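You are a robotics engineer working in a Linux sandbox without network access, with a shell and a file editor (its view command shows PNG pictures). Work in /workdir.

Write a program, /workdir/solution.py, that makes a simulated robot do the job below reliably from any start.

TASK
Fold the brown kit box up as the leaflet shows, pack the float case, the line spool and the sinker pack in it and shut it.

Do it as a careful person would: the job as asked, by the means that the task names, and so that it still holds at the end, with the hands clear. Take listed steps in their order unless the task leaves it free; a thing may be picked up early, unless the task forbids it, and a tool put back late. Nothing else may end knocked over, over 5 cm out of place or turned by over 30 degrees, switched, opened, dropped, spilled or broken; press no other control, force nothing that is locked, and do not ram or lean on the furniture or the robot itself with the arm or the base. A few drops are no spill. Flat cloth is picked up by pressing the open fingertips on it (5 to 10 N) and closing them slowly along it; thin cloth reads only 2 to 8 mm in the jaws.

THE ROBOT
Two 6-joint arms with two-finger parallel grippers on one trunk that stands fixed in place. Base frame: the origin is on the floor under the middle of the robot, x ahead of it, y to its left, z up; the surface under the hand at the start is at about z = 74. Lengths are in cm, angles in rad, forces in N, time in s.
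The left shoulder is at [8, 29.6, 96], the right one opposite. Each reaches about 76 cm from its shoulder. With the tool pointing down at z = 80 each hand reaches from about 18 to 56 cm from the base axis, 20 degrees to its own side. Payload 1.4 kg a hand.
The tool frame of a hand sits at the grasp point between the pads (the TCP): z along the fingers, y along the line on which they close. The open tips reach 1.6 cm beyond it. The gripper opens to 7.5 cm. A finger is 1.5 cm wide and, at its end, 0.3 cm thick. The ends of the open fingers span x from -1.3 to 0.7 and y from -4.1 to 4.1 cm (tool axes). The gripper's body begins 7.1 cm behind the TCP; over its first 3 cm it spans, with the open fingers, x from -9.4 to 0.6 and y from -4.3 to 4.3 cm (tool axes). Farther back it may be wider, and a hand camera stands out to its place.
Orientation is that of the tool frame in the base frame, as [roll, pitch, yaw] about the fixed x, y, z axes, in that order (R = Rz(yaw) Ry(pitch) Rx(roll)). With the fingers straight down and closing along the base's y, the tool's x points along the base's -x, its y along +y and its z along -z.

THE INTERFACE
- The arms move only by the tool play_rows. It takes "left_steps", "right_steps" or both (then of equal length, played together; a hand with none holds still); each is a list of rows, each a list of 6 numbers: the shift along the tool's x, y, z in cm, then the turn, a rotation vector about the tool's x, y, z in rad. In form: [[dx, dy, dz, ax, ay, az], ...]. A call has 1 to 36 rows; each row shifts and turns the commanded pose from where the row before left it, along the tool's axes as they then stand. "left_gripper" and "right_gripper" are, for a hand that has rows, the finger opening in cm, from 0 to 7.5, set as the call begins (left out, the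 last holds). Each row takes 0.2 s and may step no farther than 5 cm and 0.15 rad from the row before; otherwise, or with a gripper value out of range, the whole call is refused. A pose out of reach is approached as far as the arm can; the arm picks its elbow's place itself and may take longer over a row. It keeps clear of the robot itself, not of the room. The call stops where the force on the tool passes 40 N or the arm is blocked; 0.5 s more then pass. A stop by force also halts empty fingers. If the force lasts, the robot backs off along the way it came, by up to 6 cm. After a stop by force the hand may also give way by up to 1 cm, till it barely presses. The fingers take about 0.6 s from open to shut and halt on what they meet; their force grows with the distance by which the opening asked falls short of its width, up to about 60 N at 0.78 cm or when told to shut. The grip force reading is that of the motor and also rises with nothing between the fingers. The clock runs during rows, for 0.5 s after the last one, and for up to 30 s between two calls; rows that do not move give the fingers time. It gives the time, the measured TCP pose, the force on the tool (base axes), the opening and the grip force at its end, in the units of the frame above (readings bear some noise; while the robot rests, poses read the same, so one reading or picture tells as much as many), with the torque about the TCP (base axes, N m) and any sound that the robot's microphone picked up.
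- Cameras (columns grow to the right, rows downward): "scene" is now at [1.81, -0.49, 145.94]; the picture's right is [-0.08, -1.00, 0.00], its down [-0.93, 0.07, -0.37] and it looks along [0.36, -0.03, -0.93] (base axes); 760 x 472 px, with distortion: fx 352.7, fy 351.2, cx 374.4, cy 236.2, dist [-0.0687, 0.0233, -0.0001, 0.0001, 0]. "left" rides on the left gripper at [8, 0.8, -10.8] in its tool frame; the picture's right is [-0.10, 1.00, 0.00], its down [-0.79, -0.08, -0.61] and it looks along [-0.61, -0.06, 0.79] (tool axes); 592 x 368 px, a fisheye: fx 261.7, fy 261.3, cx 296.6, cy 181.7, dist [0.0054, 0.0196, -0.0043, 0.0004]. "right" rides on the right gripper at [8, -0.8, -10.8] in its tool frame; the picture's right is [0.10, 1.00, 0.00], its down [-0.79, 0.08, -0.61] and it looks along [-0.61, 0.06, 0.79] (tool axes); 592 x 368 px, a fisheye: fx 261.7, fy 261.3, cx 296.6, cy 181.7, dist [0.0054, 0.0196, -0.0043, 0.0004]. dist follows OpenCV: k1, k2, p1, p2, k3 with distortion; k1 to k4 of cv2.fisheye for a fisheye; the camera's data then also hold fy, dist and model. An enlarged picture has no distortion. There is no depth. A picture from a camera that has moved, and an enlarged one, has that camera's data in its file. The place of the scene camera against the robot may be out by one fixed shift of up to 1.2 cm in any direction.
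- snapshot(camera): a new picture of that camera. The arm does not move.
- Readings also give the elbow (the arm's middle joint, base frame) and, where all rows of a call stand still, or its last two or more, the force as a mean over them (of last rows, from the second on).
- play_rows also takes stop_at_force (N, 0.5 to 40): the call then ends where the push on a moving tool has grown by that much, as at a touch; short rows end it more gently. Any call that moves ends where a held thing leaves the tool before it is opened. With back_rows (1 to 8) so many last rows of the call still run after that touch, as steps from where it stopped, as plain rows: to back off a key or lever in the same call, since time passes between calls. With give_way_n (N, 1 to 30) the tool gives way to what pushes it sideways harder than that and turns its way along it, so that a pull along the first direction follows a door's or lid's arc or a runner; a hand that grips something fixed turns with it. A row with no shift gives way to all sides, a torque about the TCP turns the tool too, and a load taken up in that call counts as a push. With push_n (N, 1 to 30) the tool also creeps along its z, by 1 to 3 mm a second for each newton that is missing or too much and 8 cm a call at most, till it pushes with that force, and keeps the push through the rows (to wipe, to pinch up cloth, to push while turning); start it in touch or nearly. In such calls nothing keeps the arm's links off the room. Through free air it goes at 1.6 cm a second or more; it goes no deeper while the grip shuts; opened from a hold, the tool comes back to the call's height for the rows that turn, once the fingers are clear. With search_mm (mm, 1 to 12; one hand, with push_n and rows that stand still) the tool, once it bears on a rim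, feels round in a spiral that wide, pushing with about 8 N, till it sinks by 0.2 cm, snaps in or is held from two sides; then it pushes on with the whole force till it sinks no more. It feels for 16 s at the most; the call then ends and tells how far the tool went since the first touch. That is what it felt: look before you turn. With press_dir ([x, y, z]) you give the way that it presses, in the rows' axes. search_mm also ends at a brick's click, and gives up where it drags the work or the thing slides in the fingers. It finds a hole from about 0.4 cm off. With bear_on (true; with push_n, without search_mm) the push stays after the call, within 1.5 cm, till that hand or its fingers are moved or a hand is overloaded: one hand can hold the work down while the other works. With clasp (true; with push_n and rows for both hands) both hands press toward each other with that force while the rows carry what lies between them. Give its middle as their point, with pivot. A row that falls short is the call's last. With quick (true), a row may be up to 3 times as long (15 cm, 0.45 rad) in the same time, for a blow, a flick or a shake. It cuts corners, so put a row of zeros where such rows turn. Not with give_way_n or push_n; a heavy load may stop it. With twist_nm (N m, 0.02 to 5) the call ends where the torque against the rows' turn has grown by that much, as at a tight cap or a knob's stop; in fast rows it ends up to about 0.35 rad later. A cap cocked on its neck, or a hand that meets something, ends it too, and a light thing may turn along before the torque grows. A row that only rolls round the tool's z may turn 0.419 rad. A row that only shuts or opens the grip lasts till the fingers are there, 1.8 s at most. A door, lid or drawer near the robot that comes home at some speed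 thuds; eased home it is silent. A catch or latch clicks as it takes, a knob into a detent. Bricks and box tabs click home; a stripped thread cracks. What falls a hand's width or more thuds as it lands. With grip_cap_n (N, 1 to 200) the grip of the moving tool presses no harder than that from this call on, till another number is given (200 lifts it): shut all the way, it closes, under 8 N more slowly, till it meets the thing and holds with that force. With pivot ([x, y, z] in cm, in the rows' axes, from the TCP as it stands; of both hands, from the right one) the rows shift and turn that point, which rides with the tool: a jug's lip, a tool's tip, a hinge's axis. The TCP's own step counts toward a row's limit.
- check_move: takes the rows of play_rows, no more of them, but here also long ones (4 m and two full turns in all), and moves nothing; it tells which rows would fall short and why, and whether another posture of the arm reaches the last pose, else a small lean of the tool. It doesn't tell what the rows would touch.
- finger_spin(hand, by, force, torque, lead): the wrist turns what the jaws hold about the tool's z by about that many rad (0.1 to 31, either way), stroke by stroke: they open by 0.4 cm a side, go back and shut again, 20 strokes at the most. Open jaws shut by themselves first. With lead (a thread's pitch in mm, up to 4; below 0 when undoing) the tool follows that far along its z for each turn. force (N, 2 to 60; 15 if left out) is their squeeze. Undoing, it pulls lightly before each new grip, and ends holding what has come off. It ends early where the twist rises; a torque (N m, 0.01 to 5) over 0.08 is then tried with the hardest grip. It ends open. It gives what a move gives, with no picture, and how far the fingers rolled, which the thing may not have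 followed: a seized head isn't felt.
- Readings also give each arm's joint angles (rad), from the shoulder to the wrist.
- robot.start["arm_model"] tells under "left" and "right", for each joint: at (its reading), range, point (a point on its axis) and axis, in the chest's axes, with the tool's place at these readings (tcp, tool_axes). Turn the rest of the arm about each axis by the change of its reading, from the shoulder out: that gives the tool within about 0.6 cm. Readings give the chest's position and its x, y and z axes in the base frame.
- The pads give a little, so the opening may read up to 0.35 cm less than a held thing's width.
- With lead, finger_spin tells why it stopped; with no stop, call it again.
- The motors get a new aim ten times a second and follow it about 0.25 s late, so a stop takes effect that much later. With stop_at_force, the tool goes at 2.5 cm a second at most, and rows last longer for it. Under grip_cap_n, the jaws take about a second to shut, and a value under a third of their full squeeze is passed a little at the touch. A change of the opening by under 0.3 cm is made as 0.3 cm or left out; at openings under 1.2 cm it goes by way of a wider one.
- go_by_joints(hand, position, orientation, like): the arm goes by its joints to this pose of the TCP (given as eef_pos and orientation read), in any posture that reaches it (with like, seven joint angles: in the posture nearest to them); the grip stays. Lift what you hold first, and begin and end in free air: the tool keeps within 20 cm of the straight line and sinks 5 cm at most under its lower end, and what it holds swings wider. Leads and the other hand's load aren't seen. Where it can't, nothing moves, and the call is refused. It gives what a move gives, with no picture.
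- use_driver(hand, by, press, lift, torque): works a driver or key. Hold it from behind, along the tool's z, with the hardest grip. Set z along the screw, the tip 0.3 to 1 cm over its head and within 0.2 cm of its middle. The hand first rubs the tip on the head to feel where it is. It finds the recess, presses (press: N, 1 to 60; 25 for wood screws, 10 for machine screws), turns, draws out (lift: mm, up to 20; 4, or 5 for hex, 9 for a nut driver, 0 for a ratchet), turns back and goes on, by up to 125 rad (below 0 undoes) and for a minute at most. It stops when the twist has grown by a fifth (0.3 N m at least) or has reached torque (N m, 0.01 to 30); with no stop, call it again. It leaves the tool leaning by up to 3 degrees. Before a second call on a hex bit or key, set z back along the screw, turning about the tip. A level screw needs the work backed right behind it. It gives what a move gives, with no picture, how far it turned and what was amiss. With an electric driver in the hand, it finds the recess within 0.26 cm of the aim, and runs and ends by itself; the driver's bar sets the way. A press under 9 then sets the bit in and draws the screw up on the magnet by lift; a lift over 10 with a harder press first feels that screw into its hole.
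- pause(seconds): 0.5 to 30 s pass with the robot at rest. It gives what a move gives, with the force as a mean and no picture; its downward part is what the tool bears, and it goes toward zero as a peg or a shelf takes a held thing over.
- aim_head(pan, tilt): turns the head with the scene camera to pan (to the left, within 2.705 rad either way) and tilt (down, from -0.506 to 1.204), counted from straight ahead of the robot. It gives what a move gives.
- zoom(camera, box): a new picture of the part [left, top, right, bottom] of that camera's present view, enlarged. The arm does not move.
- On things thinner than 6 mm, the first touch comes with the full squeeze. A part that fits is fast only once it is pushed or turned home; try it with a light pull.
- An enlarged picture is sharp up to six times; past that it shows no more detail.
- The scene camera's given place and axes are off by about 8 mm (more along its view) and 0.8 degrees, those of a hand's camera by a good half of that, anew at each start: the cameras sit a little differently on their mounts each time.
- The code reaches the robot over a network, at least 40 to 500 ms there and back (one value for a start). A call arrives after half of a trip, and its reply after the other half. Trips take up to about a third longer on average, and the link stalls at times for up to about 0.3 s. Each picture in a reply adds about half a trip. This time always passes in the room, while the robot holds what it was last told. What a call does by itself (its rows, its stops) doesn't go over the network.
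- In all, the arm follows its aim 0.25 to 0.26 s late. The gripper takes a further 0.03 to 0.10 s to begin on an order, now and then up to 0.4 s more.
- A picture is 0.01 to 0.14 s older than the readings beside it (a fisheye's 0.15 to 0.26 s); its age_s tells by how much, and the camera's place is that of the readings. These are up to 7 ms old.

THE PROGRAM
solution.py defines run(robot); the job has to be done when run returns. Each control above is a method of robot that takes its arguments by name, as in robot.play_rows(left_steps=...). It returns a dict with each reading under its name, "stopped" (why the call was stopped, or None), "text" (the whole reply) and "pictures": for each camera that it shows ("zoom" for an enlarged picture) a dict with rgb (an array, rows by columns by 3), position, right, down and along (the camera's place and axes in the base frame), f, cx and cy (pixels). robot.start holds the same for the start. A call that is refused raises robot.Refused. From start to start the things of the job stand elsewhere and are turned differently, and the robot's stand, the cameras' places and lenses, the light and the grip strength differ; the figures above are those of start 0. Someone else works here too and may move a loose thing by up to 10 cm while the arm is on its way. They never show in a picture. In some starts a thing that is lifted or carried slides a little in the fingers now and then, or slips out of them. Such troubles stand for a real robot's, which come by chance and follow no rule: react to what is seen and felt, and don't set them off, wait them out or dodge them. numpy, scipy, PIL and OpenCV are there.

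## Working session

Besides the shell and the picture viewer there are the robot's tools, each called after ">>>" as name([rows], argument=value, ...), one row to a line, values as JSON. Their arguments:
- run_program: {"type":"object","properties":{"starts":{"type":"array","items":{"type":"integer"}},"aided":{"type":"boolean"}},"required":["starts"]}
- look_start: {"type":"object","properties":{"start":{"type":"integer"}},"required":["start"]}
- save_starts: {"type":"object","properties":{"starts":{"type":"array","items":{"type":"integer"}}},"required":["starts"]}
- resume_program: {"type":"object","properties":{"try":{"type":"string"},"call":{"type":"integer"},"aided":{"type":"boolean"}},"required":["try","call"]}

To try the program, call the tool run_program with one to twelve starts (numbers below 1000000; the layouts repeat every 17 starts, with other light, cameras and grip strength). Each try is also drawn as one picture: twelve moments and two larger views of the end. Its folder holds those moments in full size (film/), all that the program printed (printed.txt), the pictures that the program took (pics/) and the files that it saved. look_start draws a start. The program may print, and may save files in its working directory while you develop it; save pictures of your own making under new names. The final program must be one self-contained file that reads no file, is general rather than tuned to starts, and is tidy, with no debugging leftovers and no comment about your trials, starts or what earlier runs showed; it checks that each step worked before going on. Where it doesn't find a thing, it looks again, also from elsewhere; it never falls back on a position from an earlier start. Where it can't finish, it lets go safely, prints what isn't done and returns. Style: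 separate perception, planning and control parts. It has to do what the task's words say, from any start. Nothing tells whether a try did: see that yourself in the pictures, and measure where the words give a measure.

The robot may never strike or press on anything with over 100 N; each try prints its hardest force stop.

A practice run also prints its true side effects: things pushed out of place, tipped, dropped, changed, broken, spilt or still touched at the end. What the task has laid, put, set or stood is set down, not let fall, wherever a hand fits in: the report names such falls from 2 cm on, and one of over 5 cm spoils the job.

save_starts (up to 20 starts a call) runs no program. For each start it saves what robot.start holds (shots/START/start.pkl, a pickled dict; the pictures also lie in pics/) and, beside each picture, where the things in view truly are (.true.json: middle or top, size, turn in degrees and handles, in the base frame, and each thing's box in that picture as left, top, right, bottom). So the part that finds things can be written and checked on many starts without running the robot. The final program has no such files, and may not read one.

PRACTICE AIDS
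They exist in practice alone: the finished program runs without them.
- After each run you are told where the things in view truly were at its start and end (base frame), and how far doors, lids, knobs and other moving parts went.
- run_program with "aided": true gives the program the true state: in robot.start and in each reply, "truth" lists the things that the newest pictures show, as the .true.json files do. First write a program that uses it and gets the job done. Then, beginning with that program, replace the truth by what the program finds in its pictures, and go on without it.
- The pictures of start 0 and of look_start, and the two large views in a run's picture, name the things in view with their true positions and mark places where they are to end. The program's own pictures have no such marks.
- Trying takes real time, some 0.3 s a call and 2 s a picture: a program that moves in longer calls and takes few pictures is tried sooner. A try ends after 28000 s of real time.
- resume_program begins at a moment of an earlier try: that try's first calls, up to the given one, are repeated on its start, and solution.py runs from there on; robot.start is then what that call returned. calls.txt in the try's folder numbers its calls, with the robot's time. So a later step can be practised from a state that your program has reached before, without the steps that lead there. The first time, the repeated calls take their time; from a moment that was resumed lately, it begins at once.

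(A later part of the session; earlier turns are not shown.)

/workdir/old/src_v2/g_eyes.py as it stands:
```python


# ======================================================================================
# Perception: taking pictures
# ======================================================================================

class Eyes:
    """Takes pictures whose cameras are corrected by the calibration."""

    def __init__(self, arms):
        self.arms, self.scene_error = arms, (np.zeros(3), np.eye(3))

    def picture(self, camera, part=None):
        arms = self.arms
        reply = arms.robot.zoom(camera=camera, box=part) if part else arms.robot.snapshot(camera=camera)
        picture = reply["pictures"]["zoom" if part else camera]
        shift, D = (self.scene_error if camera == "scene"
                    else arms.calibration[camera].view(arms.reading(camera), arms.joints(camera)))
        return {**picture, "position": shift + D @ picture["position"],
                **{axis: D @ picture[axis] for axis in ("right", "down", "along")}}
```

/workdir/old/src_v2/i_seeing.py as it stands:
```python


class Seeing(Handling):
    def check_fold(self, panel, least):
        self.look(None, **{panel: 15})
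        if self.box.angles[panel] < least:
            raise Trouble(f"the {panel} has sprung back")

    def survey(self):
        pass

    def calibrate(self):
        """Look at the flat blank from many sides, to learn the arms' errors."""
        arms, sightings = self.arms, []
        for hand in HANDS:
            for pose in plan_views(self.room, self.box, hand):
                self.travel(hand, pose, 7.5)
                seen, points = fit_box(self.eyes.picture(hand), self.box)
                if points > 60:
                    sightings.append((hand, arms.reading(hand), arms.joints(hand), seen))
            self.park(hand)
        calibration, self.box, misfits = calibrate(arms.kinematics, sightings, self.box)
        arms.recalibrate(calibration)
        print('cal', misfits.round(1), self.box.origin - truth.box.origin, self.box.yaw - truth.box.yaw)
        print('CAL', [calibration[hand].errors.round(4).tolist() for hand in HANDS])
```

```bash
cd /workdir; cat src/f_arm.py src/g_eyes.py src/h_job.py
```

```text
# ======================================================================================
# Control: the arms
# ======================================================================================

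class Stopped(Trouble):
    """A move ended early or fell short."""


class Arms:
    """Turns true tool poses into rows, and readings into true tool poses."""

    LAG = np.radians([0.12, 0.38, 0.18, 0.26, 0.25, 0.2])      # by which friction holds each joint back

    def __init__(self, robot):
        self.robot, self.reply = robot, robot.start
        self.models = {hand: Kinematics(robot.start, hand) for hand in HANDS}
        self.kinematics, self.calibration = dict(self.models), {hand: Calibration(self.models[hand]) for hand in HANDS}
        self.aim, self.sent, self.heading, self.laden, self.clicks = {}, {}, {}, {}, 0
        for hand in HANDS:
            self.restart(hand)

    def restart(self, hand):
        self.aim[hand], self.sent[hand], self.heading[hand] = self.pose(hand), self.reading(hand), np.zeros(6)

    def realign(self, hand):
        """In free air the tool stands where it is commanded to; take a mismatch as an error in what was sent."""
        (p, R), (q, Q) = self.pose(hand), self.aim[hand]
        if np.linalg.norm(p - q) > 0.3 or np.linalg.norm(rotvec(R @ Q.T)) > 0.02:
            self.sent[hand] = self.sent[hand][0] + p - q, R @ Q.T @ self.sent[hand][1]

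    def recalibrate(self, calibration):
        self.calibration = calibration
        for hand in HANDS:
            self.aim[hand], self.kinematics[hand] = self.pose(hand), calibration[hand].arm

    def reading(self, hand):
        return (np.array(self.reply[hand + "_eef_pos"], float),
                Rotation.from_euler("xyz", self.reply[hand + "_orientation"]).as_matrix())

    def joints(self, hand):
        return np.array(self.reply[hand + "_joint angles"])[Kinematics.JOINTS]

    def pose(self, hand):
        return self.calibration[hand].true(self.reading(hand), self.joints(hand))

    def tip(self, hand, on_tool=(0.0, 0.0, 1.6)):
        p, R = self.pose(hand)
        return p + R @ on_tool

    def force(self, hand):
        return np.array(self.reply[hand + "_ft_force"], float)

    def opening(self, hand):
        return self.reply[hand + "_gripper_width"]

    def squeeze(self, hand):
        return self.reply[hand + "_finger_force"]

    def rows(self, hand, poses):
        kinematics, rows = self.kinematics[hand], []
        last = kinematics.solve(self.aim[hand])[0]
        for pose in poses:
            q = kinematics.solve(pose)[0]
            self.heading[hand] = np.clip(self.heading[hand] + (q - last) / 0.004, -1, 1)
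            p, R = self.sent[hand]
            goal = self.calibration[hand].read(pose, q, self.LAG * self.heading[hand])
            shift, spin = R.T @ (goal[0] - p), rotvec(R.T @ goal[1])
            shift, spin = (v * min(1.0, most / (np.linalg.norm(v) + 1e-9)) for v, most in ((shift, 4.95), (spin, 0.149)))
            rows.append([*map(float, shift), *map(float, spin)])
            self.aim[hand], self.sent[hand], last = pose, (p + R @ shift, R @ rot(spin)), q
        return rows

    def play(self, paths, grips=None, **options):
        """Take each hand through its poses, the hands in step; raises Stopped where an arm did not follow."""
        last, dense = {hand: self.aim[hand] for hand in paths}, {hand: [] for hand in paths}
        for poses in zip(*paths.values()):
            n = max(len(straight(last[hand], pose, 4.5, 0.125)) for hand, pose in zip(paths, poses))
            for hand, pose in zip(paths, poses):
                dense[hand] += straight(last[hand], pose, 4.5, 0.125, n)
                last[hand] = pose
        options.update({hand + "_gripper": float(np.clip(width, 0, 7.5)) for hand, width in (grips or {}).items()})
        while dense[hand]:
            steps = {hand + "_steps": self.rows(hand, poses[:36]) for hand, poses in dense.items()}
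            self.reply = self.robot.play_rows(**steps, **options)
            stopped, short = self.reply["stopped"], [hand for hand in paths for key in self.reply if key.startswith(hand + " hand out of reach")]
            self.clicks += self.reply["text"].count("click")
            resting = {hand: [self.aim[hand]] * 2 for hand in HANDS if hand not in paths}
            for hand in HANDS if stopped else short:
                self.restart(hand)
            brushed = re.search(r"row (\d+) \((\w+) hand\): the held thing left", stopped or "")
            if brushed and brushed[2] not in self.laden:
                if resting:
                    self.play(resting)
                return self.play({hand: poses[int(brushed[1]) - 1:] for hand, poses in dense.items()}, **options)
            if stopped or short:
                raise Stopped(stopped or f"{short[0]} hand out of reach")
            dense = {hand: poses[36:] for hand, poses in dense.items()}

    def follow(self, hand, poses, grip=None, **options):
        self.play({hand: poses}, None if grip is None else {hand: grip}, **options)

    def go(self, hand, pose, rows=1, step=3.0, **options):
        self.follow(hand, straight(self.aim[hand], pose, step, rows=rows), **options)

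    def hold_still(self, hand, rows=2, **options):
        self.follow(hand, [self.aim[hand]] * rows, **options)

    def wait(self, seconds):
        self.reply = self.robot.pause(seconds=seconds)

    def pushing(self, hand, pose, force, on_tool=(0.0, 0.0, 1.6)):
        return self.kinematics[hand].pushing(pose, force, pose[0] + pose[1] @ on_tool)


class Eyes:
    """Takes pictures, and corrects their cameras by the calibration."""

    def __init__(self, arms):
        self.arms, self.scene_error, self.casts, self.wide = arms, (np.zeros(3), np.eye(3)), {}, None

    def corrected(self, camera, picture):
        arms, view = self.arms, View(picture, self.casts.get(camera))
        self.casts[camera] = view.cast
        return view.moved(*(self.scene_error if camera == "scene"
                            else arms.calibration[camera].view(arms.reading(camera), arms.joints(camera))))

    def view(self, camera):
        view = self.corrected(camera, self.arms.robot.snapshot(camera=camera)["pictures"][camera])
        if camera == "scene":
            self.wide = view
        return view

    def close_view(self, points, margin):
        """The scene camera's view of some points and a margin round them, enlarged."""
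        pixels = self.wide.pixels(np.vstack([points + margin * vec(x, y, 0) for x in (-1, 1) for y in (-1, 1)]))
        size = np.array(self.wide.hue.shape[::-1])
        low = np.clip(pixels.min(0), 0, size - 100)
        part = [int(value) for value in (*low, *np.clip(pixels.max(0), low + 100, size))]
        return self.corrected("scene", self.arms.robot.zoom(camera="scene", box=part)["pictures"]["zoom"])

    def correct_scene(self, view, true):
        """Take it that the scene camera, which was believed to be at `view`, is at `true`."""
        R = true.axes @ np.linalg.inv(view.axes)
        self.scene_error = true.eye + R @ (self.scene_error[0] - view.eye), R @ self.scene_error[1]


# ======================================================================================
# Control: handling the box
# ======================================================================================

class Handling:
    """The box as it is believed to stand, the hands' holds on it, and the moves that all steps share."""

    def __init__(self, robot):
        self.arms = Arms(robot)
        self.eyes = Eyes(self.arms)
        self.room = Room(self.arms.kinematics, Table(np.ones(MAP.shape, bool)))
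        self.box, self.press, self.cargo, self.grips, self.packed = NO_BOX, None, None, self.arms.laden, {}

    # ---- free moves

    def beside(self, hand):
        """The stance of the other arm."""
        return self.room.stance(other(hand), self.arms.pose(other(hand)), self.arms.opening(other(hand)))

    def travel(self, hand, pose, opening=None):
        arms = self.arms
        path = route(self.room, self.box, hand, arms.aim[hand], pose, arms.opening(hand) if opening is None else opening, self.beside(hand))
        arms.follow(hand, path + [pose], opening, **({} if opening is None else {"grip_cap_n": 200}))
        arms.realign(hand)

    def park(self, hand):
        if np.linalg.norm(self.arms.aim[hand][0] - PARKED[hand][0]) > 3:
            self.travel(hand, PARKED[hand])

    def withdraw(self, hand, by):
        """Shift a hand, as far as it reaches."""
        poses = straight(self.arms.aim[hand], shifted(self.arms.aim[hand], by), 1.5)
        poses = list(itertools.takewhile(lambda pose: self.room.within_reach(hand, pose), poses))
        if poses:
            self.arms.follow(hand, poses)

    def make_way(self, hand, moments):
        """Move a free hand aside if it is in the way at one of these (box, the other arm's stance) moments."""
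        def in_the_way(pose):
            stance = self.room.stance(hand, pose, self.arms.opening(hand))
            stance.room *= 2
            return max(self.room.strain(box, stance, beside) for box, beside in moments) > 0.3

        if in_the_way(self.arms.aim[hand]):
            aside = vec(0, 1 if hand == "left" else -1, 0)
            poses = (shifted(self.arms.aim[hand], far * unit(way)) for far in (6, 12) for way in (UP, UP + aside, aside))
            self.travel(hand, next(itertools.filterfalse(in_the_way, poses), PARKED[hand]))

    def approach(self, hand, pose_at, opening, **doubts):
        """Go to a pose that depends on the box's place and look from there, till the box is where it was expected."""
        for _ in range(3):
            pose = pose_at(self.box)
            if other(hand) not in self.grips and not self.press:
                self.make_way(other(hand), [(self.box, self.room.stance(hand, pose, opening or 0))])
            self.travel(hand, pose, opening)
            self.look(hand, **doubts)
            if np.linalg.norm(pose_at(self.box)[0] - pose[0]) < 3:
                return
        raise Trouble("the box does not stay in its place")

    # ---- pinching

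    def take(self, grip, steep):
        """Pinch a panel, coming `steep` degrees steeper than it stands; the panel turns up into the jaws."""
        arms, hand = self.arms, grip.hand
        self.approach(hand, lambda box: backed(grip.steep(box, steep), 4), grip.opening(steep))
        arms.follow(hand, [backed(grip.steep(self.box, steep), back) for back in (4, 2.6, 1.3, 0, 0)])
        self.box = self.box.folded({grip.panel: self.box.angles[grip.panel] + steep})
        arms.go(hand, grip.pose(self.box), rows=4, grip=0, grip_cap_n=200)
        arms.hold_still(hand, 1, grip=0)
        self.grips[hand] = grip
        self.check_grips()

    def check_grips(self):
        for hand, grip in list(self.grips.items()):
            if not 0.1 < self.arms.opening(hand) < 1.2:
                del self.grips[hand]
                raise Trouble(f"the {hand} hand does not hold the {grip.panel}")

    def release(self, hand, opening=4.0):
        self.arms.hold_still(hand, 1, grip=opening, grip_cap_n=200)
        self.grips.pop(hand, None)
        self.withdraw(hand, -4.5 * self.arms.aim[hand][1][:, 2])

    def carry(self, *states, pulls=(0, 0), step=2.5, angle=0.09):
        """Take the box through the given states, with all hands that grip it.

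        The hands pull the lid taut between them, with a force that runs through the values of `pulls`."""
        boxes = []
        for goal in states:
            last = (boxes or [self.box])[-1]
            between = [last.toward(goal, share) for share in (0, 0.5, 1)]
            n = max(sum(len(straight(grip.pose(a), grip.pose(b), step, angle)) for a, b in zip(between, between[1:]))
                    for grip in self.grips.values())
            boxes += [last.toward(goal, i / n) for i in range(1, n + 1)]
        paths, shares = {}, np.linspace(0, 1, len(boxes) + 1)[1:]
        for hand, grip in self.grips.items():
            q, Q = grip.pose(self.box)
            p, R = (q, Q) if pulls[0] else self.arms.aim[hand]
            tensions = np.interp(shares, np.linspace(0, 1, len(pulls)), pulls) * (1 if grip.panel == "flap" else -1)
            paths[hand] = []
            for box, share, tension in zip(boxes, shares, tensions):
                t, T = grip.pose(box)
                pose = t + (p - q) * (1 - share), rot(rotvec(R @ Q.T) * (1 - share)) @ T
                paths[hand].append(self.arms.kinematics[hand].pushing(pose, box.place("lid")[1][:, 1] * tension, box.on_panel("lid", 0, 28.55)))
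        try:
            self.arms.play(paths)
        finally:
            self.box = min([self.box] + boxes, key=lambda box: sum(apart(grip.pose(box), self.arms.pose(hand)) for hand, grip in self.grips.items()))
        self.box = boxes[-1]
        self.check_grips()

    def bring(self, place):
        """Carry the box to a place with the one hand that grips it, the other hand making way."""
        (holder, grip), = self.grips.items()
        states = [self.box.toward(place, share) for share in (0.25, 0.5, 0.75, 1)]
        self.make_way(other(holder), [(state, self.room.holding(grip, state)) for state in states])
        self.carry(place)

    def crease(self, rest, over, pull=0):
        """Fold by way of `rest` to `over`, let the crease set, and come back."""
        self.carry(rest, over, pulls=(0, pull, pull, pull))
        self.arms.wait(7)
        self.carry(rest, pulls=(pull, 0))

    # ---- pinning

    def hold_down(self, press):
        """Pin the box to the table."""
        arms, hand, high = self.arms, press.hand, 3 if self.box.angles["side+"] < 20 else 7
        self.approach(hand, lambda box: press.pose(box, high), 0)
        arms.follow(hand, [press.pose(self.box, height) for height in (high, 3, 1.8, 0.9, 0.5)])
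        self.press = press
        arms.go(hand, arms.pushing(hand, press.pose(self.box), -22 * UP, press.on_tool), rows=4)

    def slide(self, drag, place):
        """Slide the flat blank to a place, under two pressing fingertips."""
        arms, hand = self.arms, drag.fork.hand

        def pressing(box, along):
            return arms.pushing(hand, drag.pose(box), along - 8 * UP, drag.fork.on_tool(0))

        self.approach(hand, lambda box: drag.pose(box, 4), 7.5)
        arms.follow(hand, [drag.pose(self.box, height) for height in (4, 2.5, 1.3, 0.6)] + [pressing(self.box, 0)] * 3)
        way = unit(drag.pose(place)[0] - drag.pose(self.box)[0])
        arms.follow(hand, [pressing(self.box.toward(place, share), 3 * way) for share in np.linspace(0, 1, 20)] + [pressing(place, 0)] * 2)
        self.box = place
        arms.follow(hand, [shifted(arms.pose(hand), height * UP) for height in (0.6, 2.5, 5)])
        self.look(hand)

    def let_up(self):
        hand, self.press = self.press.hand, None
        pose = self.arms.pose(hand)
        self.arms.follow(hand, [shifted(pose, 0.6 * UP)])
        self.withdraw(hand, (4.5 if self.box.angles["side+"] < 20 else 7.5) * UP)

    # ---- carrying items

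    def check_item(self, hand, item):
        if abs(self.arms.opening(hand) - item.size[1]) > 0.8:
            self.cargo, self.room.loads[hand] = None, NO_LOAD
            raise Trouble(f"the {hand} hand does not hold the {item.name}")

    def lay_item(self, pick, goal, high):
        arms, hand = self.arms, pick.hand
        arms.follow(hand, [pick.pose(goal, height) for height in (*np.arange(high, 2, -1.5), 1.3, 0.5, 0, -0.3, -0.3)])
        self.check_item(hand, goal)
        if arms.pose(hand)[0][2] > pick.pose(goal)[0][2] + 2.3:
            arms.go(hand, pick.pose(goal, high))
            raise Trouble(f"the {goal.name} does not go down")
        arms.hold_still(hand, 2, grip=goal.size[1] + 0.8)
        self.cargo, self.room.loads[hand], self.room.items[goal.name] = None, NO_LOAD, goal
        arms.follow(hand, [pick.pose(goal, height) for height in (0.5, 1.5, 3, 5, 7.5)])

    # ---- letting go

    def put_back(self):
        if self.cargo:
            pick, item = self.cargo
            self.check_item(pick.hand, item)
            self.travel(pick.hand, pick.pose(item, 4))
            self.lay_item(pick, item, 4)

    def let_go(self):
        """Set down what is held, and take both hands away."""
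        for move in (self.put_back, self.lower, self.open_hands, *(functools.partial(self.park, hand) for hand in HANDS)):
            with contextlib.suppress(Trouble):
                move()

    def lower(self):
        for hand, grip in list(self.grips.items()):
            if not 0.1 < self.arms.opening(hand) < 1.2 or len(self.grips) > 1 and hand == list(self.grips)[-1]:
                self.release(hand)
                self.box = self.box.folded({grip.panel: 0.55 * self.box.angles[grip.panel]})
        if self.grips and self.box.R[2, 2] < cosd(4):
            self.bring(self.box.levelled())

    def open_hands(self):
        """A hand that pins the box down leaves last."""
        for hand in HANDS:
            if np.linalg.norm(self.arms.aim[hand][0] - PARKED[hand][0]) > 3 and not (self.press and self.press.hand == hand):
                opening = self.arms.opening(hand)
                self.release(hand, max(4.5, opening) if opening > 0.1 else 0)
        if self.press:
            self.let_up()
        self.box = self.box.levelled()
```

```bash
cd /workdir; cat src/i_seeing.py src/j_steps.py src/k_run.py
```

```text
# ======================================================================================
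# Control: keeping track of the things
# ======================================================================================

class Seeing(Handling):
    """Looks, and corrects what is believed of the arms, the box and the items."""

    FLAT = [0.01] * len(CREASES)
    DOUBTS = {"back": 6, "lid": 8, "flap": 10, "side": 3, "front": 4, "top": 3, "inner": 3, "wing": 3, "front ear": 1, "back ear": 1}
    MISFIT = 14         # cm2 on which a picture may differ from the box
    LIKENESS = 0.63     # how well a picture has to fit an item; 0.2 less will do for a close look at its known place

    # ---- at the start

    def survey(self):
        for hand in HANDS:
            self.park(hand)
        for pan in (0.0, 0.15, -0.15):
            self.arms.reply = self.arms.robot.aim_head(pan=pan, tilt=1.03)
            if self.find_blank() and self.calibrate():
                self.room.table = Table(find_top(self.eyes.view("scene"), self.box.solids()))
                return self.watch_items()
        raise Trouble("the flat blank is not found")

    def find_blank(self):
        view = self.eyes.view("scene")
        top = MAP.cover([MAP.points[find_top(view)]], view.eye)
        box = Evidence(view, top).place(Box.on_table(*MAP.points[top].mean(0)[:2], 0), range(-180, 180, 6), 40)
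        box, _, count = fit_box([(view, 1.5, 1)], box, [3, 3, 0.01, 0.01, 0.01, 5] + self.FLAT, reach=2.5)
        if count > 120:
            self.box, self.room.table = box.levelled(), Table(find_top(view, box.solids()))
            self.watch_items()
        return count > 120

    def calibrate(self):
        """Look at the flat blank from many sides, to learn the errors of the arms and the cameras."""
        arms, eyes, sightings, free = self.arms, self.eyes, [], [4, 4, 4, 6, 6, 6] + self.FLAT
        arms.recalibrate({hand: Calibration(arms.models[hand]) for hand in HANDS})
        before = fit_box([(eyes.close_view(np.vstack(self.box.solids()), 8), 0.01, 0.01)], self.box, free)[0]
        for hand in HANDS:
            for pose in plan_views(self.room, self.box, hand):
                self.travel(hand, pose, 7.5)
                view = eyes.view(hand)
                guess = Evidence(view, MAP.depth(~MAP.cover(self.box.solids(), view.eye)) < 7).place(self.box, range(-9, 10, 3), 7)
                seen, _, count = fit_box([(view, 0.01, 0.01)], guess, free)
                if count > 60:
                    sightings.append((hand, arms.reading(hand), arms.joints(hand), seen))
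            self.park(hand)
        view = eyes.close_view(np.vstack(self.box.solids()), 8)
        after, _, count = fit_box([(view, 0.01, 0.01)], before, free)
        if count < 120 or np.linalg.norm(after.origin - before.origin) > 0.7:
            return False
        calibration, self.box, misfits = calibrate(arms.models, sightings, self.box)
        arms.recalibrate(calibration)
        eyes.correct_scene(view, fit_box([(view, 1.5, 1)], self.box, [0.001] * 6 + self.FLAT)[1][0])
        return all(sum(sighting[0] == hand and misfit < 5 for sighting, misfit in zip(sightings, misfits)) >= 4 for hand in HANDS)

    # ---- the box

    def look(self, hand=None, **doubts):
        """Fit the box to new pictures, among which that of `hand` counts most; `doubts` are those of creases, in degrees."""
        box, eyes = self.box if self.grips else self.box.levelled(), self.eyes
        locked = ("front", "top", "inner", "side") if box.angles["inner"] > 95 else ()
        doubts = {name: 0.5 if name.rstrip("+-") in locked else doubts.get(name, self.DOUBTS[name.rstrip("+-")]) for name in CREASES}
        doubt = [*((1.5, 1.5, 1, 5, 5, 4) if self.grips else (1.5, 1.5, 0.03, 0.2, 0.2, 4)), *doubts.values()]
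        views = [(eyes.close_view(np.vstack(box.solids()), 13), 0.1, 0.1)]
        views += [(eyes.view(camera), *((0.06, 0.15) if camera == hand else (0.25, 0.6)))
                  for camera in HANDS if not (self.press and self.press.hand == camera)]
        holds = [(grip, self.arms.pose(holder)) for holder, grip in self.grips.items()]
        self.box = follow_box(views, self.room.table.top, box, doubt, holds, self.MISFIT)
        for grip, pose in holds:
            grip.settle(self.box, pose)

    def look_anew(self):
        """Find the box again when little is known of how it stands."""
        self.look(**{name: 10 if "ear" in name else 25 for name in CREASES})

    def check_fold(self, panel, least):
        self.look(**{panel: 15})
        if self.box.angles[panel] < least:
            raise Trouble(f"the {panel} has sprung back")

    # ---- the items

    def inside(self, item):
        return max(abs(self.box.local(item.centre)[:2])) < 8

    def vacant(self, name):
        """A test of where an item's middle can be: on the table, and clear of the other items."""
        items = [*self.room.items.values(), *(in_box(packed, slot[:2], self.box, slot[2]) for packed, slot in self.packed.items())]
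        return lambda points: np.all([self.room.table.margin(points) > 1] + [item.distance(points) > 1.5 for item in items if item.name != name], 0)

    def note_item(self, view, score, item, least=LIKENESS):
        """Refine a likely find in `view(item)`, and keep it if the item is really there."""
        if score > least - 0.15:
            score, item = find_item(view(item), self.vacant(item.name), item.name, item.centre, 1.5, item.yaw + np.arange(-12, 13, 3), 7)
        if score > least:
            self.room.items[item.name] = item
        return score > least

    def watch_items(self):
        """See where the items lie that are not packed and not hidden."""
        view = self.eyes.view("scene")
        for name in Item.SIZES:
            if name not in self.packed:
                item, vacant = self.room.items.get(name), self.vacant(name)
                if not item or not self.note_item(lambda _: view, *find_item(view, vacant, name, item.centre, 2, [item.yaw])):
                    self.note_item(lambda found: self.eyes.close_view(found.centre, 13), *search_item(view, vacant, name, self.room.table))

    def look_at_item(self, name, hand):
        """Look for an item round its known place with a hand's camera; tells whether it was seen."""
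        known, view = self.room.items[name], self.eyes.view(hand)
        score, item = find_item(view, self.vacant(name), name, known.centre, 12, known.yaw + np.arange(0, 360, 15))
        return self.note_item(lambda _: view, score, item, self.LIKENESS - 0.2 * item.matches(known))

    def locate(self, name):
        """Find an item anew: with the scene camera, and failing that with the hands' cameras from several places."""
        self.room.items.pop(name, None)
        self.watch_items()
        for ahead, hand in itertools.product((0, 14, 22), HANDS):
            if name in self.room.items:
                return
            self.travel(hand, shifted(PARKED[hand], vec(ahead, -np.sign(PARKED[hand][0][1]) * ahead, 0)))
            view = self.eyes.view(hand)
            self.note_item(lambda _: view, *search_item(view, self.vacant(name), name, self.room.table))
            self.park(hand)
            self.watch_items()
        if name not in self.room.items:
            raise Trouble(f"the {name} is not found")


# ======================================================================================
# Control: the steps of the job
# ======================================================================================

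class Job(Seeing):

    def locked(self):
        """Whether both tabs of the inner wall have been heard to click."""
        return self.arms.clicks >= 2

    def recover(self, trouble):
        """Let go, find the things again, and put them elsewhere if the hands did not get at them."""
        self.let_go()
        if self.box is not NO_BOX:
            self.look_anew()
            self.watch_items()
        if isinstance(trouble, NoWay):
            if self.locked():
                self.leave_box()
            else:
                self.clear_space()
                if self.box.angles["front ear-"] > 60:
                    self.set_down()

    # ---- handles

    def raise_lid(self):
        """Hold the base down and lift the lid by the flap's cut edge, till it stays clear of the table."""
        place, drag = plan_slide(self.room, self.box)
        if drag:
            self.slide(drag, place)
        press, lift = plan_lid_lift(self.room, self.box)
        arms, hand = self.arms, lift.fork.hand
        self.hold_down(press)
        self.approach(hand, lambda box: lift.pose(box, 0, 1, 4), lift.OPENING)
        box = self.box

        def lifting(angle, along, across, beyond=0.0):
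            force = lift.bent(box, angle).place("lid")[1] @ vec(0, -along, across)
            return arms.pushing(hand, lift.pose(box, angle, beyond), force, lift.on_tool)

        arms.follow(hand, [lift.pose(box, 0, 1, height) for height in (4, 2.5, 1.2, 0.5)] + [lifting(0, 0, -3, 1)] * 2)
        arms.go(hand, lifting(0, 9, -3), rows=6)
        arms.go(hand, lifting(0, 8, 0), rows=2)
        arms.follow(hand, [lifting(angle, 7, min(1.5, angle / 7)) for angle in (0.5, 1, 2, 3, *np.linspace(5, lift.TOP, 20))])
        arms.follow(hand, [lifting(angle, 3.5, 0) for angle in np.linspace(lift.TOP, lift.LET_GO + 2, 8)]
                    + [lift.pose(box, lift.LET_GO, 1.5), lift.pose(box, lift.LET_GO, 1.5, 4)])
        self.box = box.folded({"lid": 13})
        self.let_up()
        self.look(hand)
        if self.box.angles["back"] + self.box.angles["lid"] < LEAST_LIFT:
            raise Trouble("the lid has not come up")

    def hold_flap(self):
        """The flap is the box's handle till the ears are in."""
        hand = lid_hand(self.box)
        if hand not in self.grips:
            if self.box.angles["back"] + self.box.angles["lid"] < LEAST_LIFT:
                self.raise_lid()
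            self.take(*plan_handle(self.room, self.box))
        return self.grips[hand]

    def hold_front(self):
        """The double front wall is the box's handle from then on."""
        hand = other(lid_hand(self.box))
        if hand not in self.grips:
            self.take(plan_front_handle(self.room, self.box), 0)
        return self.grips[hand]

    # ---- folding

    def fold_side_wall(self, side):
        handle, panel = self.hold_flap(), SIDE[side]
        place, grip, steep, up, down = plan_side_wall(self.room, self.box.folded(CARRIED), handle, side)
        self.bring(place)
        self.bring(place.rolled(side, up))
        self.take(grip, steep)
        self.crease(place.rolled(side, (up + down) / 2).folded({panel: 85}), place.rolled(side, down).folded({panel: OVERFOLD}))
        self.release(grip.hand)
        self.bring(place.folded({panel: 83}))
        self.check_fold(panel, 70)

    def roll_in(self, grip, steep):
        """Fold an ear or a wing by rolling the hand that pinches it."""
        self.take(grip, steep)
        box, over = self.box, overfold(grip.panel)
        self.crease(box.folded({grip.panel: 0.6 * over - 2}), box.folded({grip.panel: over}))

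    def fold_front_ear(self, ear):
        place, grip, steep = plan_rolling_in(self.room, self.box.folded(LOWERED), self.hold_flap(), ear)
        self.bring(place)
        self.roll_in(grip, steep)
        self.release(grip.hand)

    def set_down(self):
        handle = self.hold_flap()
        place = plan_rest_place(self.room, self.box.folded(LOWERED), handle)
        self.bring(place)
        self.carry(place.folded({"lid": 8, "flap": 32}))
        self.release(handle.hand)
        self.box = self.box.folded({"lid": 12, "flap": 20})
        self.look(handle.hand)

    def fold_back_ear(self, ear):
        """The hand keeps hold of the ear."""
        hand = lid_hand(self.box)
        if hand in self.grips:
            self.release(hand)
        press, ways = plan_back_ears(self.room, self.box, self.press)
        if not self.press:
            self.hold_down(press)
        self.roll_in(*ways[ear])

    def raise_front(self):
        """One hand tips the box by a back ear, so that the other gets hold of the front's free edge and folds it up."""
        hand = lid_hand(self.box)
        if hand not in self.grips:
            self.take(*plan_ear_handle(self.room, self.box))
        if self.press:
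            self.let_up()
        press, grip, _ = plan_front(self.room, self.box)
        flat = self.box
        self.travel(grip.hand, backed(grip.steep(flat.pitched(PITCH), 20), 6), grip.opening(20))
        self.carry(flat.pitched(PITCH))
        self.take(grip, 20)
        self.carry(flat.folded(FRONT_HELD))
        self.release(hand)
        self.hold_down(press)
        self.crease(self.box.folded(FRONT_LET_GO), self.box.folded(FRONT_UP))
        self.release(grip.hand)
        self.box = self.box.folded({"front": 51, "top": 2, "inner": 2})
        self.check_fold("front", 35)

    def roll_over(self):
        """Roll the wall top and the inner wall over the ears, and end with the jaws astride the double wall."""
        press, _, fork = plan_front(self.room, self.box, self.press)
        arms, hand, way = self.arms, fork.hand, RollOver(fork)
        if not self.press:
            self.hold_down(press)
        self.approach(hand, lambda box: way.pose(box, 0, 3), way.OPENING)
        box = self.box

        def pushing(share):
            normal = way.bent(box, share).place("inner")[1][:, 2]
            force = np.interp(share, (0, 0.3, 0.9, 1.3, 2), (0, 2, 4, 10, 15))
            return arms.pushing(hand, way.pose(box, share), force * normal + box.way(0, 6 * max(0, share - 1.3), 0), way.on_tool)

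        self.box = box.folded({"front": 53, "top": 53, "inner": 41})
        arms.follow(hand, [way.pose(box, 0, off) for off in (3, 2, 1)] + [pushing(share) for share in np.linspace(0, 2, 24)])
        arms.wait(3)
        for tilt, height, opening in ((30, 3.6, 4.2), (20, 3.0, 3.8), (10, 2.6, 3.4), (0, 2.3, 3.0)):
            arms.go(hand, arms.pushing(hand, way.astride(box, tilt, height, opening), box.way(0, 2, -7)), rows=3, grip=opening)
        self.seat_tabs(way)
        self.box = box.folded(FRONT_DONE)
        handle = Grip(hand, "front", 0, -fork.lean, -fork.facing, 3.0)
        arms.hold_still(hand, 1, grip=2.9, grip_cap_n=200)
        arms.go(hand, handle.pose(self.box), rows=3)
        arms.hold_still(hand, 1, grip=0)
        self.grips[hand] = handle
        self.let_up()

    def seat_tabs(self, way):
        """Squeeze the inner wall up to the front wall, so that its tabs come over their slots, and press it down till they click."""
        arms, hand, box = self.arms, way.fork.hand, self.box

        def press(pose, *forces):
            for force in forces:
                if not self.locked():
                    arms.go(hand, arms.pushing(hand, pose, -force * UP), rows=3)
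            arms.go(hand, arms.pose(hand), rows=2)

        for attempt in range(8):
            arms.go(hand, way.astride(box, 0, max(1.4, 2.3 - attempt / 2), 1.0), rows=3, grip=2.2, grip_cap_n=200)
            arms.hold_still(hand, 1, grip=0)
            if arms.opening(hand) < 1.1 and not self.locked():
                arms.hold_still(hand, 1, grip=0, grip_cap_n=10)
                press(shifted(arms.pose(hand), -0.3 * UP), 10, 15)
                if not self.locked():
                    arms.follow(hand, [way.astride(box, tilt, 3.2, way.GAP) for tilt in (0, way.TILT)], way.GAP, grip_cap_n=200)
                    press(way.astride(box, way.TILT, 2.6, way.GAP), 12, 20, 27)
            if self.locked():
                return
        raise Trouble("the tabs have not clicked")

    def fold_by_flap(self, over, let_go, rest, pull=0):
        place, grip, steep = plan_flap_grip(self.room, self.box, self.hold_front(), (over, let_go))
        self.bring(place)
        self.take(grip, steep)
        self.crease(self.box.folded(let_go), self.box.folded(over), pull)
        self.release(grip.hand)
        self.box = self.box.folded(rest)
        self.look(grip.hand, back=12, lid=12)

    def raise_back_wall(self):
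        self.fold_by_flap(BACK_UP, BACK_LET_GO, BACK_REST, pull=9)
        if self.box.angles["back"] < 12:
            raise Trouble("the back wall has not come up")

    def fold_wing(self, wing):
        place, grip, steep = plan_rolling_in(self.room, self.box, self.hold_front(), wing)
        self.bring(place)
        self.roll_in(grip, steep)
        self.release(grip.hand)
        self.check_fold(wing, 80)

    def fold_flap(self):
        lid = {name: self.box.angles[name] for name in ("back", "lid")}
        self.fold_by_flap(FLAP_OVER, {**lid, "flap": 72}, {**lid, "flap": 66})
        self.check_fold("flap", 45)

    def leave_box(self):
        handle = self.hold_front()
        self.bring(plan_last_place(self.room, self.box, handle))
        self.release(handle.hand, 3.0)
        self.look(handle.hand)

    # ---- packing

    def reach_for(self, name, lay):
        """Bring a hand over an item and make sure that it still lies there; returns the Pick and the turn at its goal."""
        room, unseen = self.room, None
        if name not in room.items:
            self.locate(name)
        for _ in range(5):
            item = room.items[name]
            pick, turned = plan_item(room, self.box, item, lay)
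            self.park(other(pick.hand))
            self.travel(pick.hand, pick.pose(item, 7), 7.5)
            if not self.look_at_item(name, pick.hand) and not (unseen and unseen.matches(item)):
                unseen = item
                self.park(pick.hand)
                self.locate(name)
            elif room.items[name].matches(item):
                return pick, turned
        raise Trouble(f"the {name} does not stay in its place")

    def move_item(self, name, lay):
        """Pick an item up and set it down at its goal, which `lay(box, turned)` gives."""
        pick, turned = self.reach_for(name, lay)
        arms, room, hand, item = self.arms, self.room, pick.hand, self.room.items[name]
        arms.follow(hand, [pick.pose(item, height) for height in (7, 5, 3, 1.5, 0.6, 0, 0)])
        arms.hold_still(hand, 1, grip=0, grip_cap_n=25)
        self.check_item(hand, item)
        self.cargo, room.loads[hand] = (pick, item), pick.load(room.items.pop(name))
        arms.follow(hand, [pick.pose(item, height) for height in (0.5, 1.5, 3, 4)])
        self.check_item(hand, item)
        high = 7 if self.inside(lay(self.box, turned)) else 4
        self.approach(hand, lambda box: pick.pose(lay(box, turned), high), None)
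        self.check_item(hand, item)
        self.lay_item(pick, lay(self.box, turned), high)
        if not self.look_at_item(name, hand):
            self.park(hand)
            self.watch_items()

    def clear_space(self):
        """Set aside the items that lie where the box is to be folded."""
        for name, spot in plan_clearing(self.room, self.box).items():
            self.move_item(name, lambda box, turned: Item(name, *spot, turned))

    def pack(self, name):
        room = self.room
        self.watch_items()
        if name not in room.items:
            self.locate(name)
        if not self.inside(room.items[name]):
            self.move_item(name, functools.partial(in_box, name, plan_slot(room, self.box, name, self.packed)))
        if not self.inside(room.items[name]):
            raise Trouble(f"the {name} is not in the box")
        item = room.items.pop(name)
        self.packed[name] = (*self.box.local(item.centre)[:2], item.yaw - self.box.yaw)

    # ---- shutting

    def shut(self):
        way = plan_shutting(self.room, self.box)
        self.approach(way.pusher.hand, lambda box: way.raising(way.pusher, box, way.overhang(box)), 0)
        self.approach(way.tucker.hand, lambda box: way.backing(way.tucker, box, 2.5), 0)
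        self.sweep_lid(way)
        self.tuck_flap(way)
        self.press_lid(way)

    def pushing_lid(self, way, lid, backing=0.0):
        """The pusher's aim with the lid at this angle, while it backs the box with a force."""
        force = 2.6 * self.box.folded({"back": 90, "lid": lid}).place("lid")[1][:, 2] + self.box.way(0, -backing, 0)
        return self.arms.pushing(way.pusher.hand, way.pushing(way.pusher, self.box, lid), force, way.on_pusher)

    def sweep_lid(self, way):
        """Push the back wall up against the other hand, spread the jaws onto the lid, and turn it down till the wings are in."""
        arms, box, pusher, tucker = self.arms, self.box, way.pusher, way.tucker

        def backing(force):
            return arms.pushing(tucker.hand, way.backing(tucker, box), box.way(0, force, 0), way.on_tucker)

        def raising(off, opening, force):
            return arms.pushing(pusher.hand, way.raising(pusher, box, off, opening), box.way(0, -force, 0), pusher.on_tool(opening / 2))

        arms.go(tucker.hand, backing(0), rows=4)
        arms.go(pusher.hand, raising(6, 0, 0), step=1.5)
        shares = np.r_[np.linspace(0, 1, 13), 1]
        arms.play({pusher.hand: [raising(6 - 6 * share, 0, 7 * share) for share in shares], tucker.hand: [backing(7 * share) for share in shares]})
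        if box.local(arms.tip(pusher.hand))[1] - box.local(arms.tip(tucker.hand))[1] > 17.8:
            raise Trouble("the back wall does not come up")
        for opening in (2.5, 5, 7.5):
            arms.go(pusher.hand, raising(0, opening, 7), grip=opening)
        arms.follow(pusher.hand, [self.pushing_lid(way, lid, 5.5) for lid in np.linspace(way.SPREAD, way.RAISED, 18)])
        arms.play({pusher.hand: [self.pushing_lid(way, way.RAISED, force) for force in (4, 2, 0, 0)],
                   tucker.hand: [backing(force) for force in (5, 3, 1, 0)]})
        self.box = box.folded({"back": 90, "lid": way.RAISED + 2})
        self.look(tucker.hand, back=1)
        if self.box.angles["lid"] < way.RAISED - 10:
            raise Trouble("the wings have not gone in")

    def tuck_flap(self, way):
        """Push the flap in past the front wall, and lower the lid till the flap is caught behind that wall."""
        arms, box, pusher, tucker = self.arms, self.box, way.pusher, way.tucker
        bent, tucked = box.folded({"flap": way.TUCKED["flap"]}), box.folded(way.TUCKED)

        def tucking(state, force):
            return arms.pushing(tucker.hand, way.tucking(tucker, state), force * state.place("flap")[1][:, 2], way.on_tucker)

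        arms.follow(tucker.hand, [way.backing(tucker, box, 2.5), way.tucking(tucker, box, 2), way.tucking(tucker, box, 0.5)])
        shares = np.linspace(0, 1, 9)[1:]
        arms.play({pusher.hand: [self.pushing_lid(way, way.RAISED, 3.5 * share) for share in shares],
                   tucker.hand: [tucking(box.toward(bent, share), 3.5 * share) for share in shares]})
        arms.play({pusher.hand: [self.pushing_lid(way, way.RAISED + (80 - way.RAISED) * share, 3.5) for share in shares],
                   tucker.hand: [tucking(bent.toward(tucked, share), 3.5) for share in shares]})
        arms.go(pusher.hand, self.pushing_lid(way, 85, 3.5), rows=3)
        arms.play({pusher.hand: [self.pushing_lid(way, 85, force) for force in (3, 2, 1, 0)],
                   tucker.hand: [tucking(tucked, force) for force in (2, 1, 0)] + [shifted(way.tucking(tucker, tucked, 2), UP)]})
        self.box = box.folded({"lid": 86, "flap": 90})

    def press_lid(self, way):
        arms, box, tucker = self.arms, self.box, way.tucker
        arms.follow(tucker.hand, [shifted(arms.aim[tucker.hand], 4 * UP), way.pressing(tucker, box, 4)])
        self.look(tucker.hand, back=1, flap=15)
        if self.box.angles["lid"] < 78:
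            raise Trouble("the flap has not gone in")
        arms.go(tucker.hand, way.pressing(tucker, box, 0), rows=5)
        arms.go(tucker.hand, arms.pushing(tucker.hand, way.pressing(tucker, box, 0), -7 * UP), rows=4)
        self.withdraw(way.pusher.hand, box.way(0, 3, 6))
        arms.wait(8)
        arms.follow(tucker.hand, [way.pressing(tucker, box, height) for height in (0, 1, 3, 6)])
        arms.wait(3)
        self.box = box.folded({"lid": 90})
        self.look(tucker.hand, back=3)
        if self.box.angles["back"] + self.box.angles["lid"] < 175:
            raise Trouble("the lid does not stay shut")

    def steps(self):
        """(what, how) pairs, in their order."""
        def each(words, method, *things):
            return [(words.format(thing), functools.partial(method, thing)) for thing in things]

        return [("find the things", self.survey),
                ("make room for folding", self.clear_space),
                *each("fold side wall {:+}", self.fold_side_wall, 1, -1),
                *each("fold {}", self.fold_front_ear, "front ear+", "front ear-"),
                ("set the box down", self.set_down),
                *each("fold {}", self.fold_back_ear, "back ear+", "back ear-"),
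                ("fold the front wall", self.raise_front),
                ("lock the inner wall", self.roll_over),
                ("fold the back wall", self.raise_back_wall),
                *each("fold {}", self.fold_wing, "wing+", "wing-"),
                ("fold the flap", self.fold_flap),
                ("put the box ready for packing", self.leave_box),
                *each("pack the {}", self.pack, *Item.SIZES),
                ("shut the lid", self.shut)]


def attempt(job, step, tries=4):
    """Do a step; after a failure let go of the box, find the things again and try it a little differently."""
    last = None
    for failures in range(tries):
        job.room.whim = 0.5 * failures
        try:
            if last:
                job.recover(last)
            return step()
        except (Trouble, job.arms.robot.Refused) as trouble:
            print(f"trouble: {trouble}")
            last = trouble
    raise Trouble("it failed too often")


def run(robot):
    job = Job(robot)
    steps = job.steps()
    try:
        while steps:
            attempt(job, steps[0][1])
            del steps[0]
    except Trouble:
        print("not done:", "; ".join(what for what, _ in steps))
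    finally:
        job.let_go()
```

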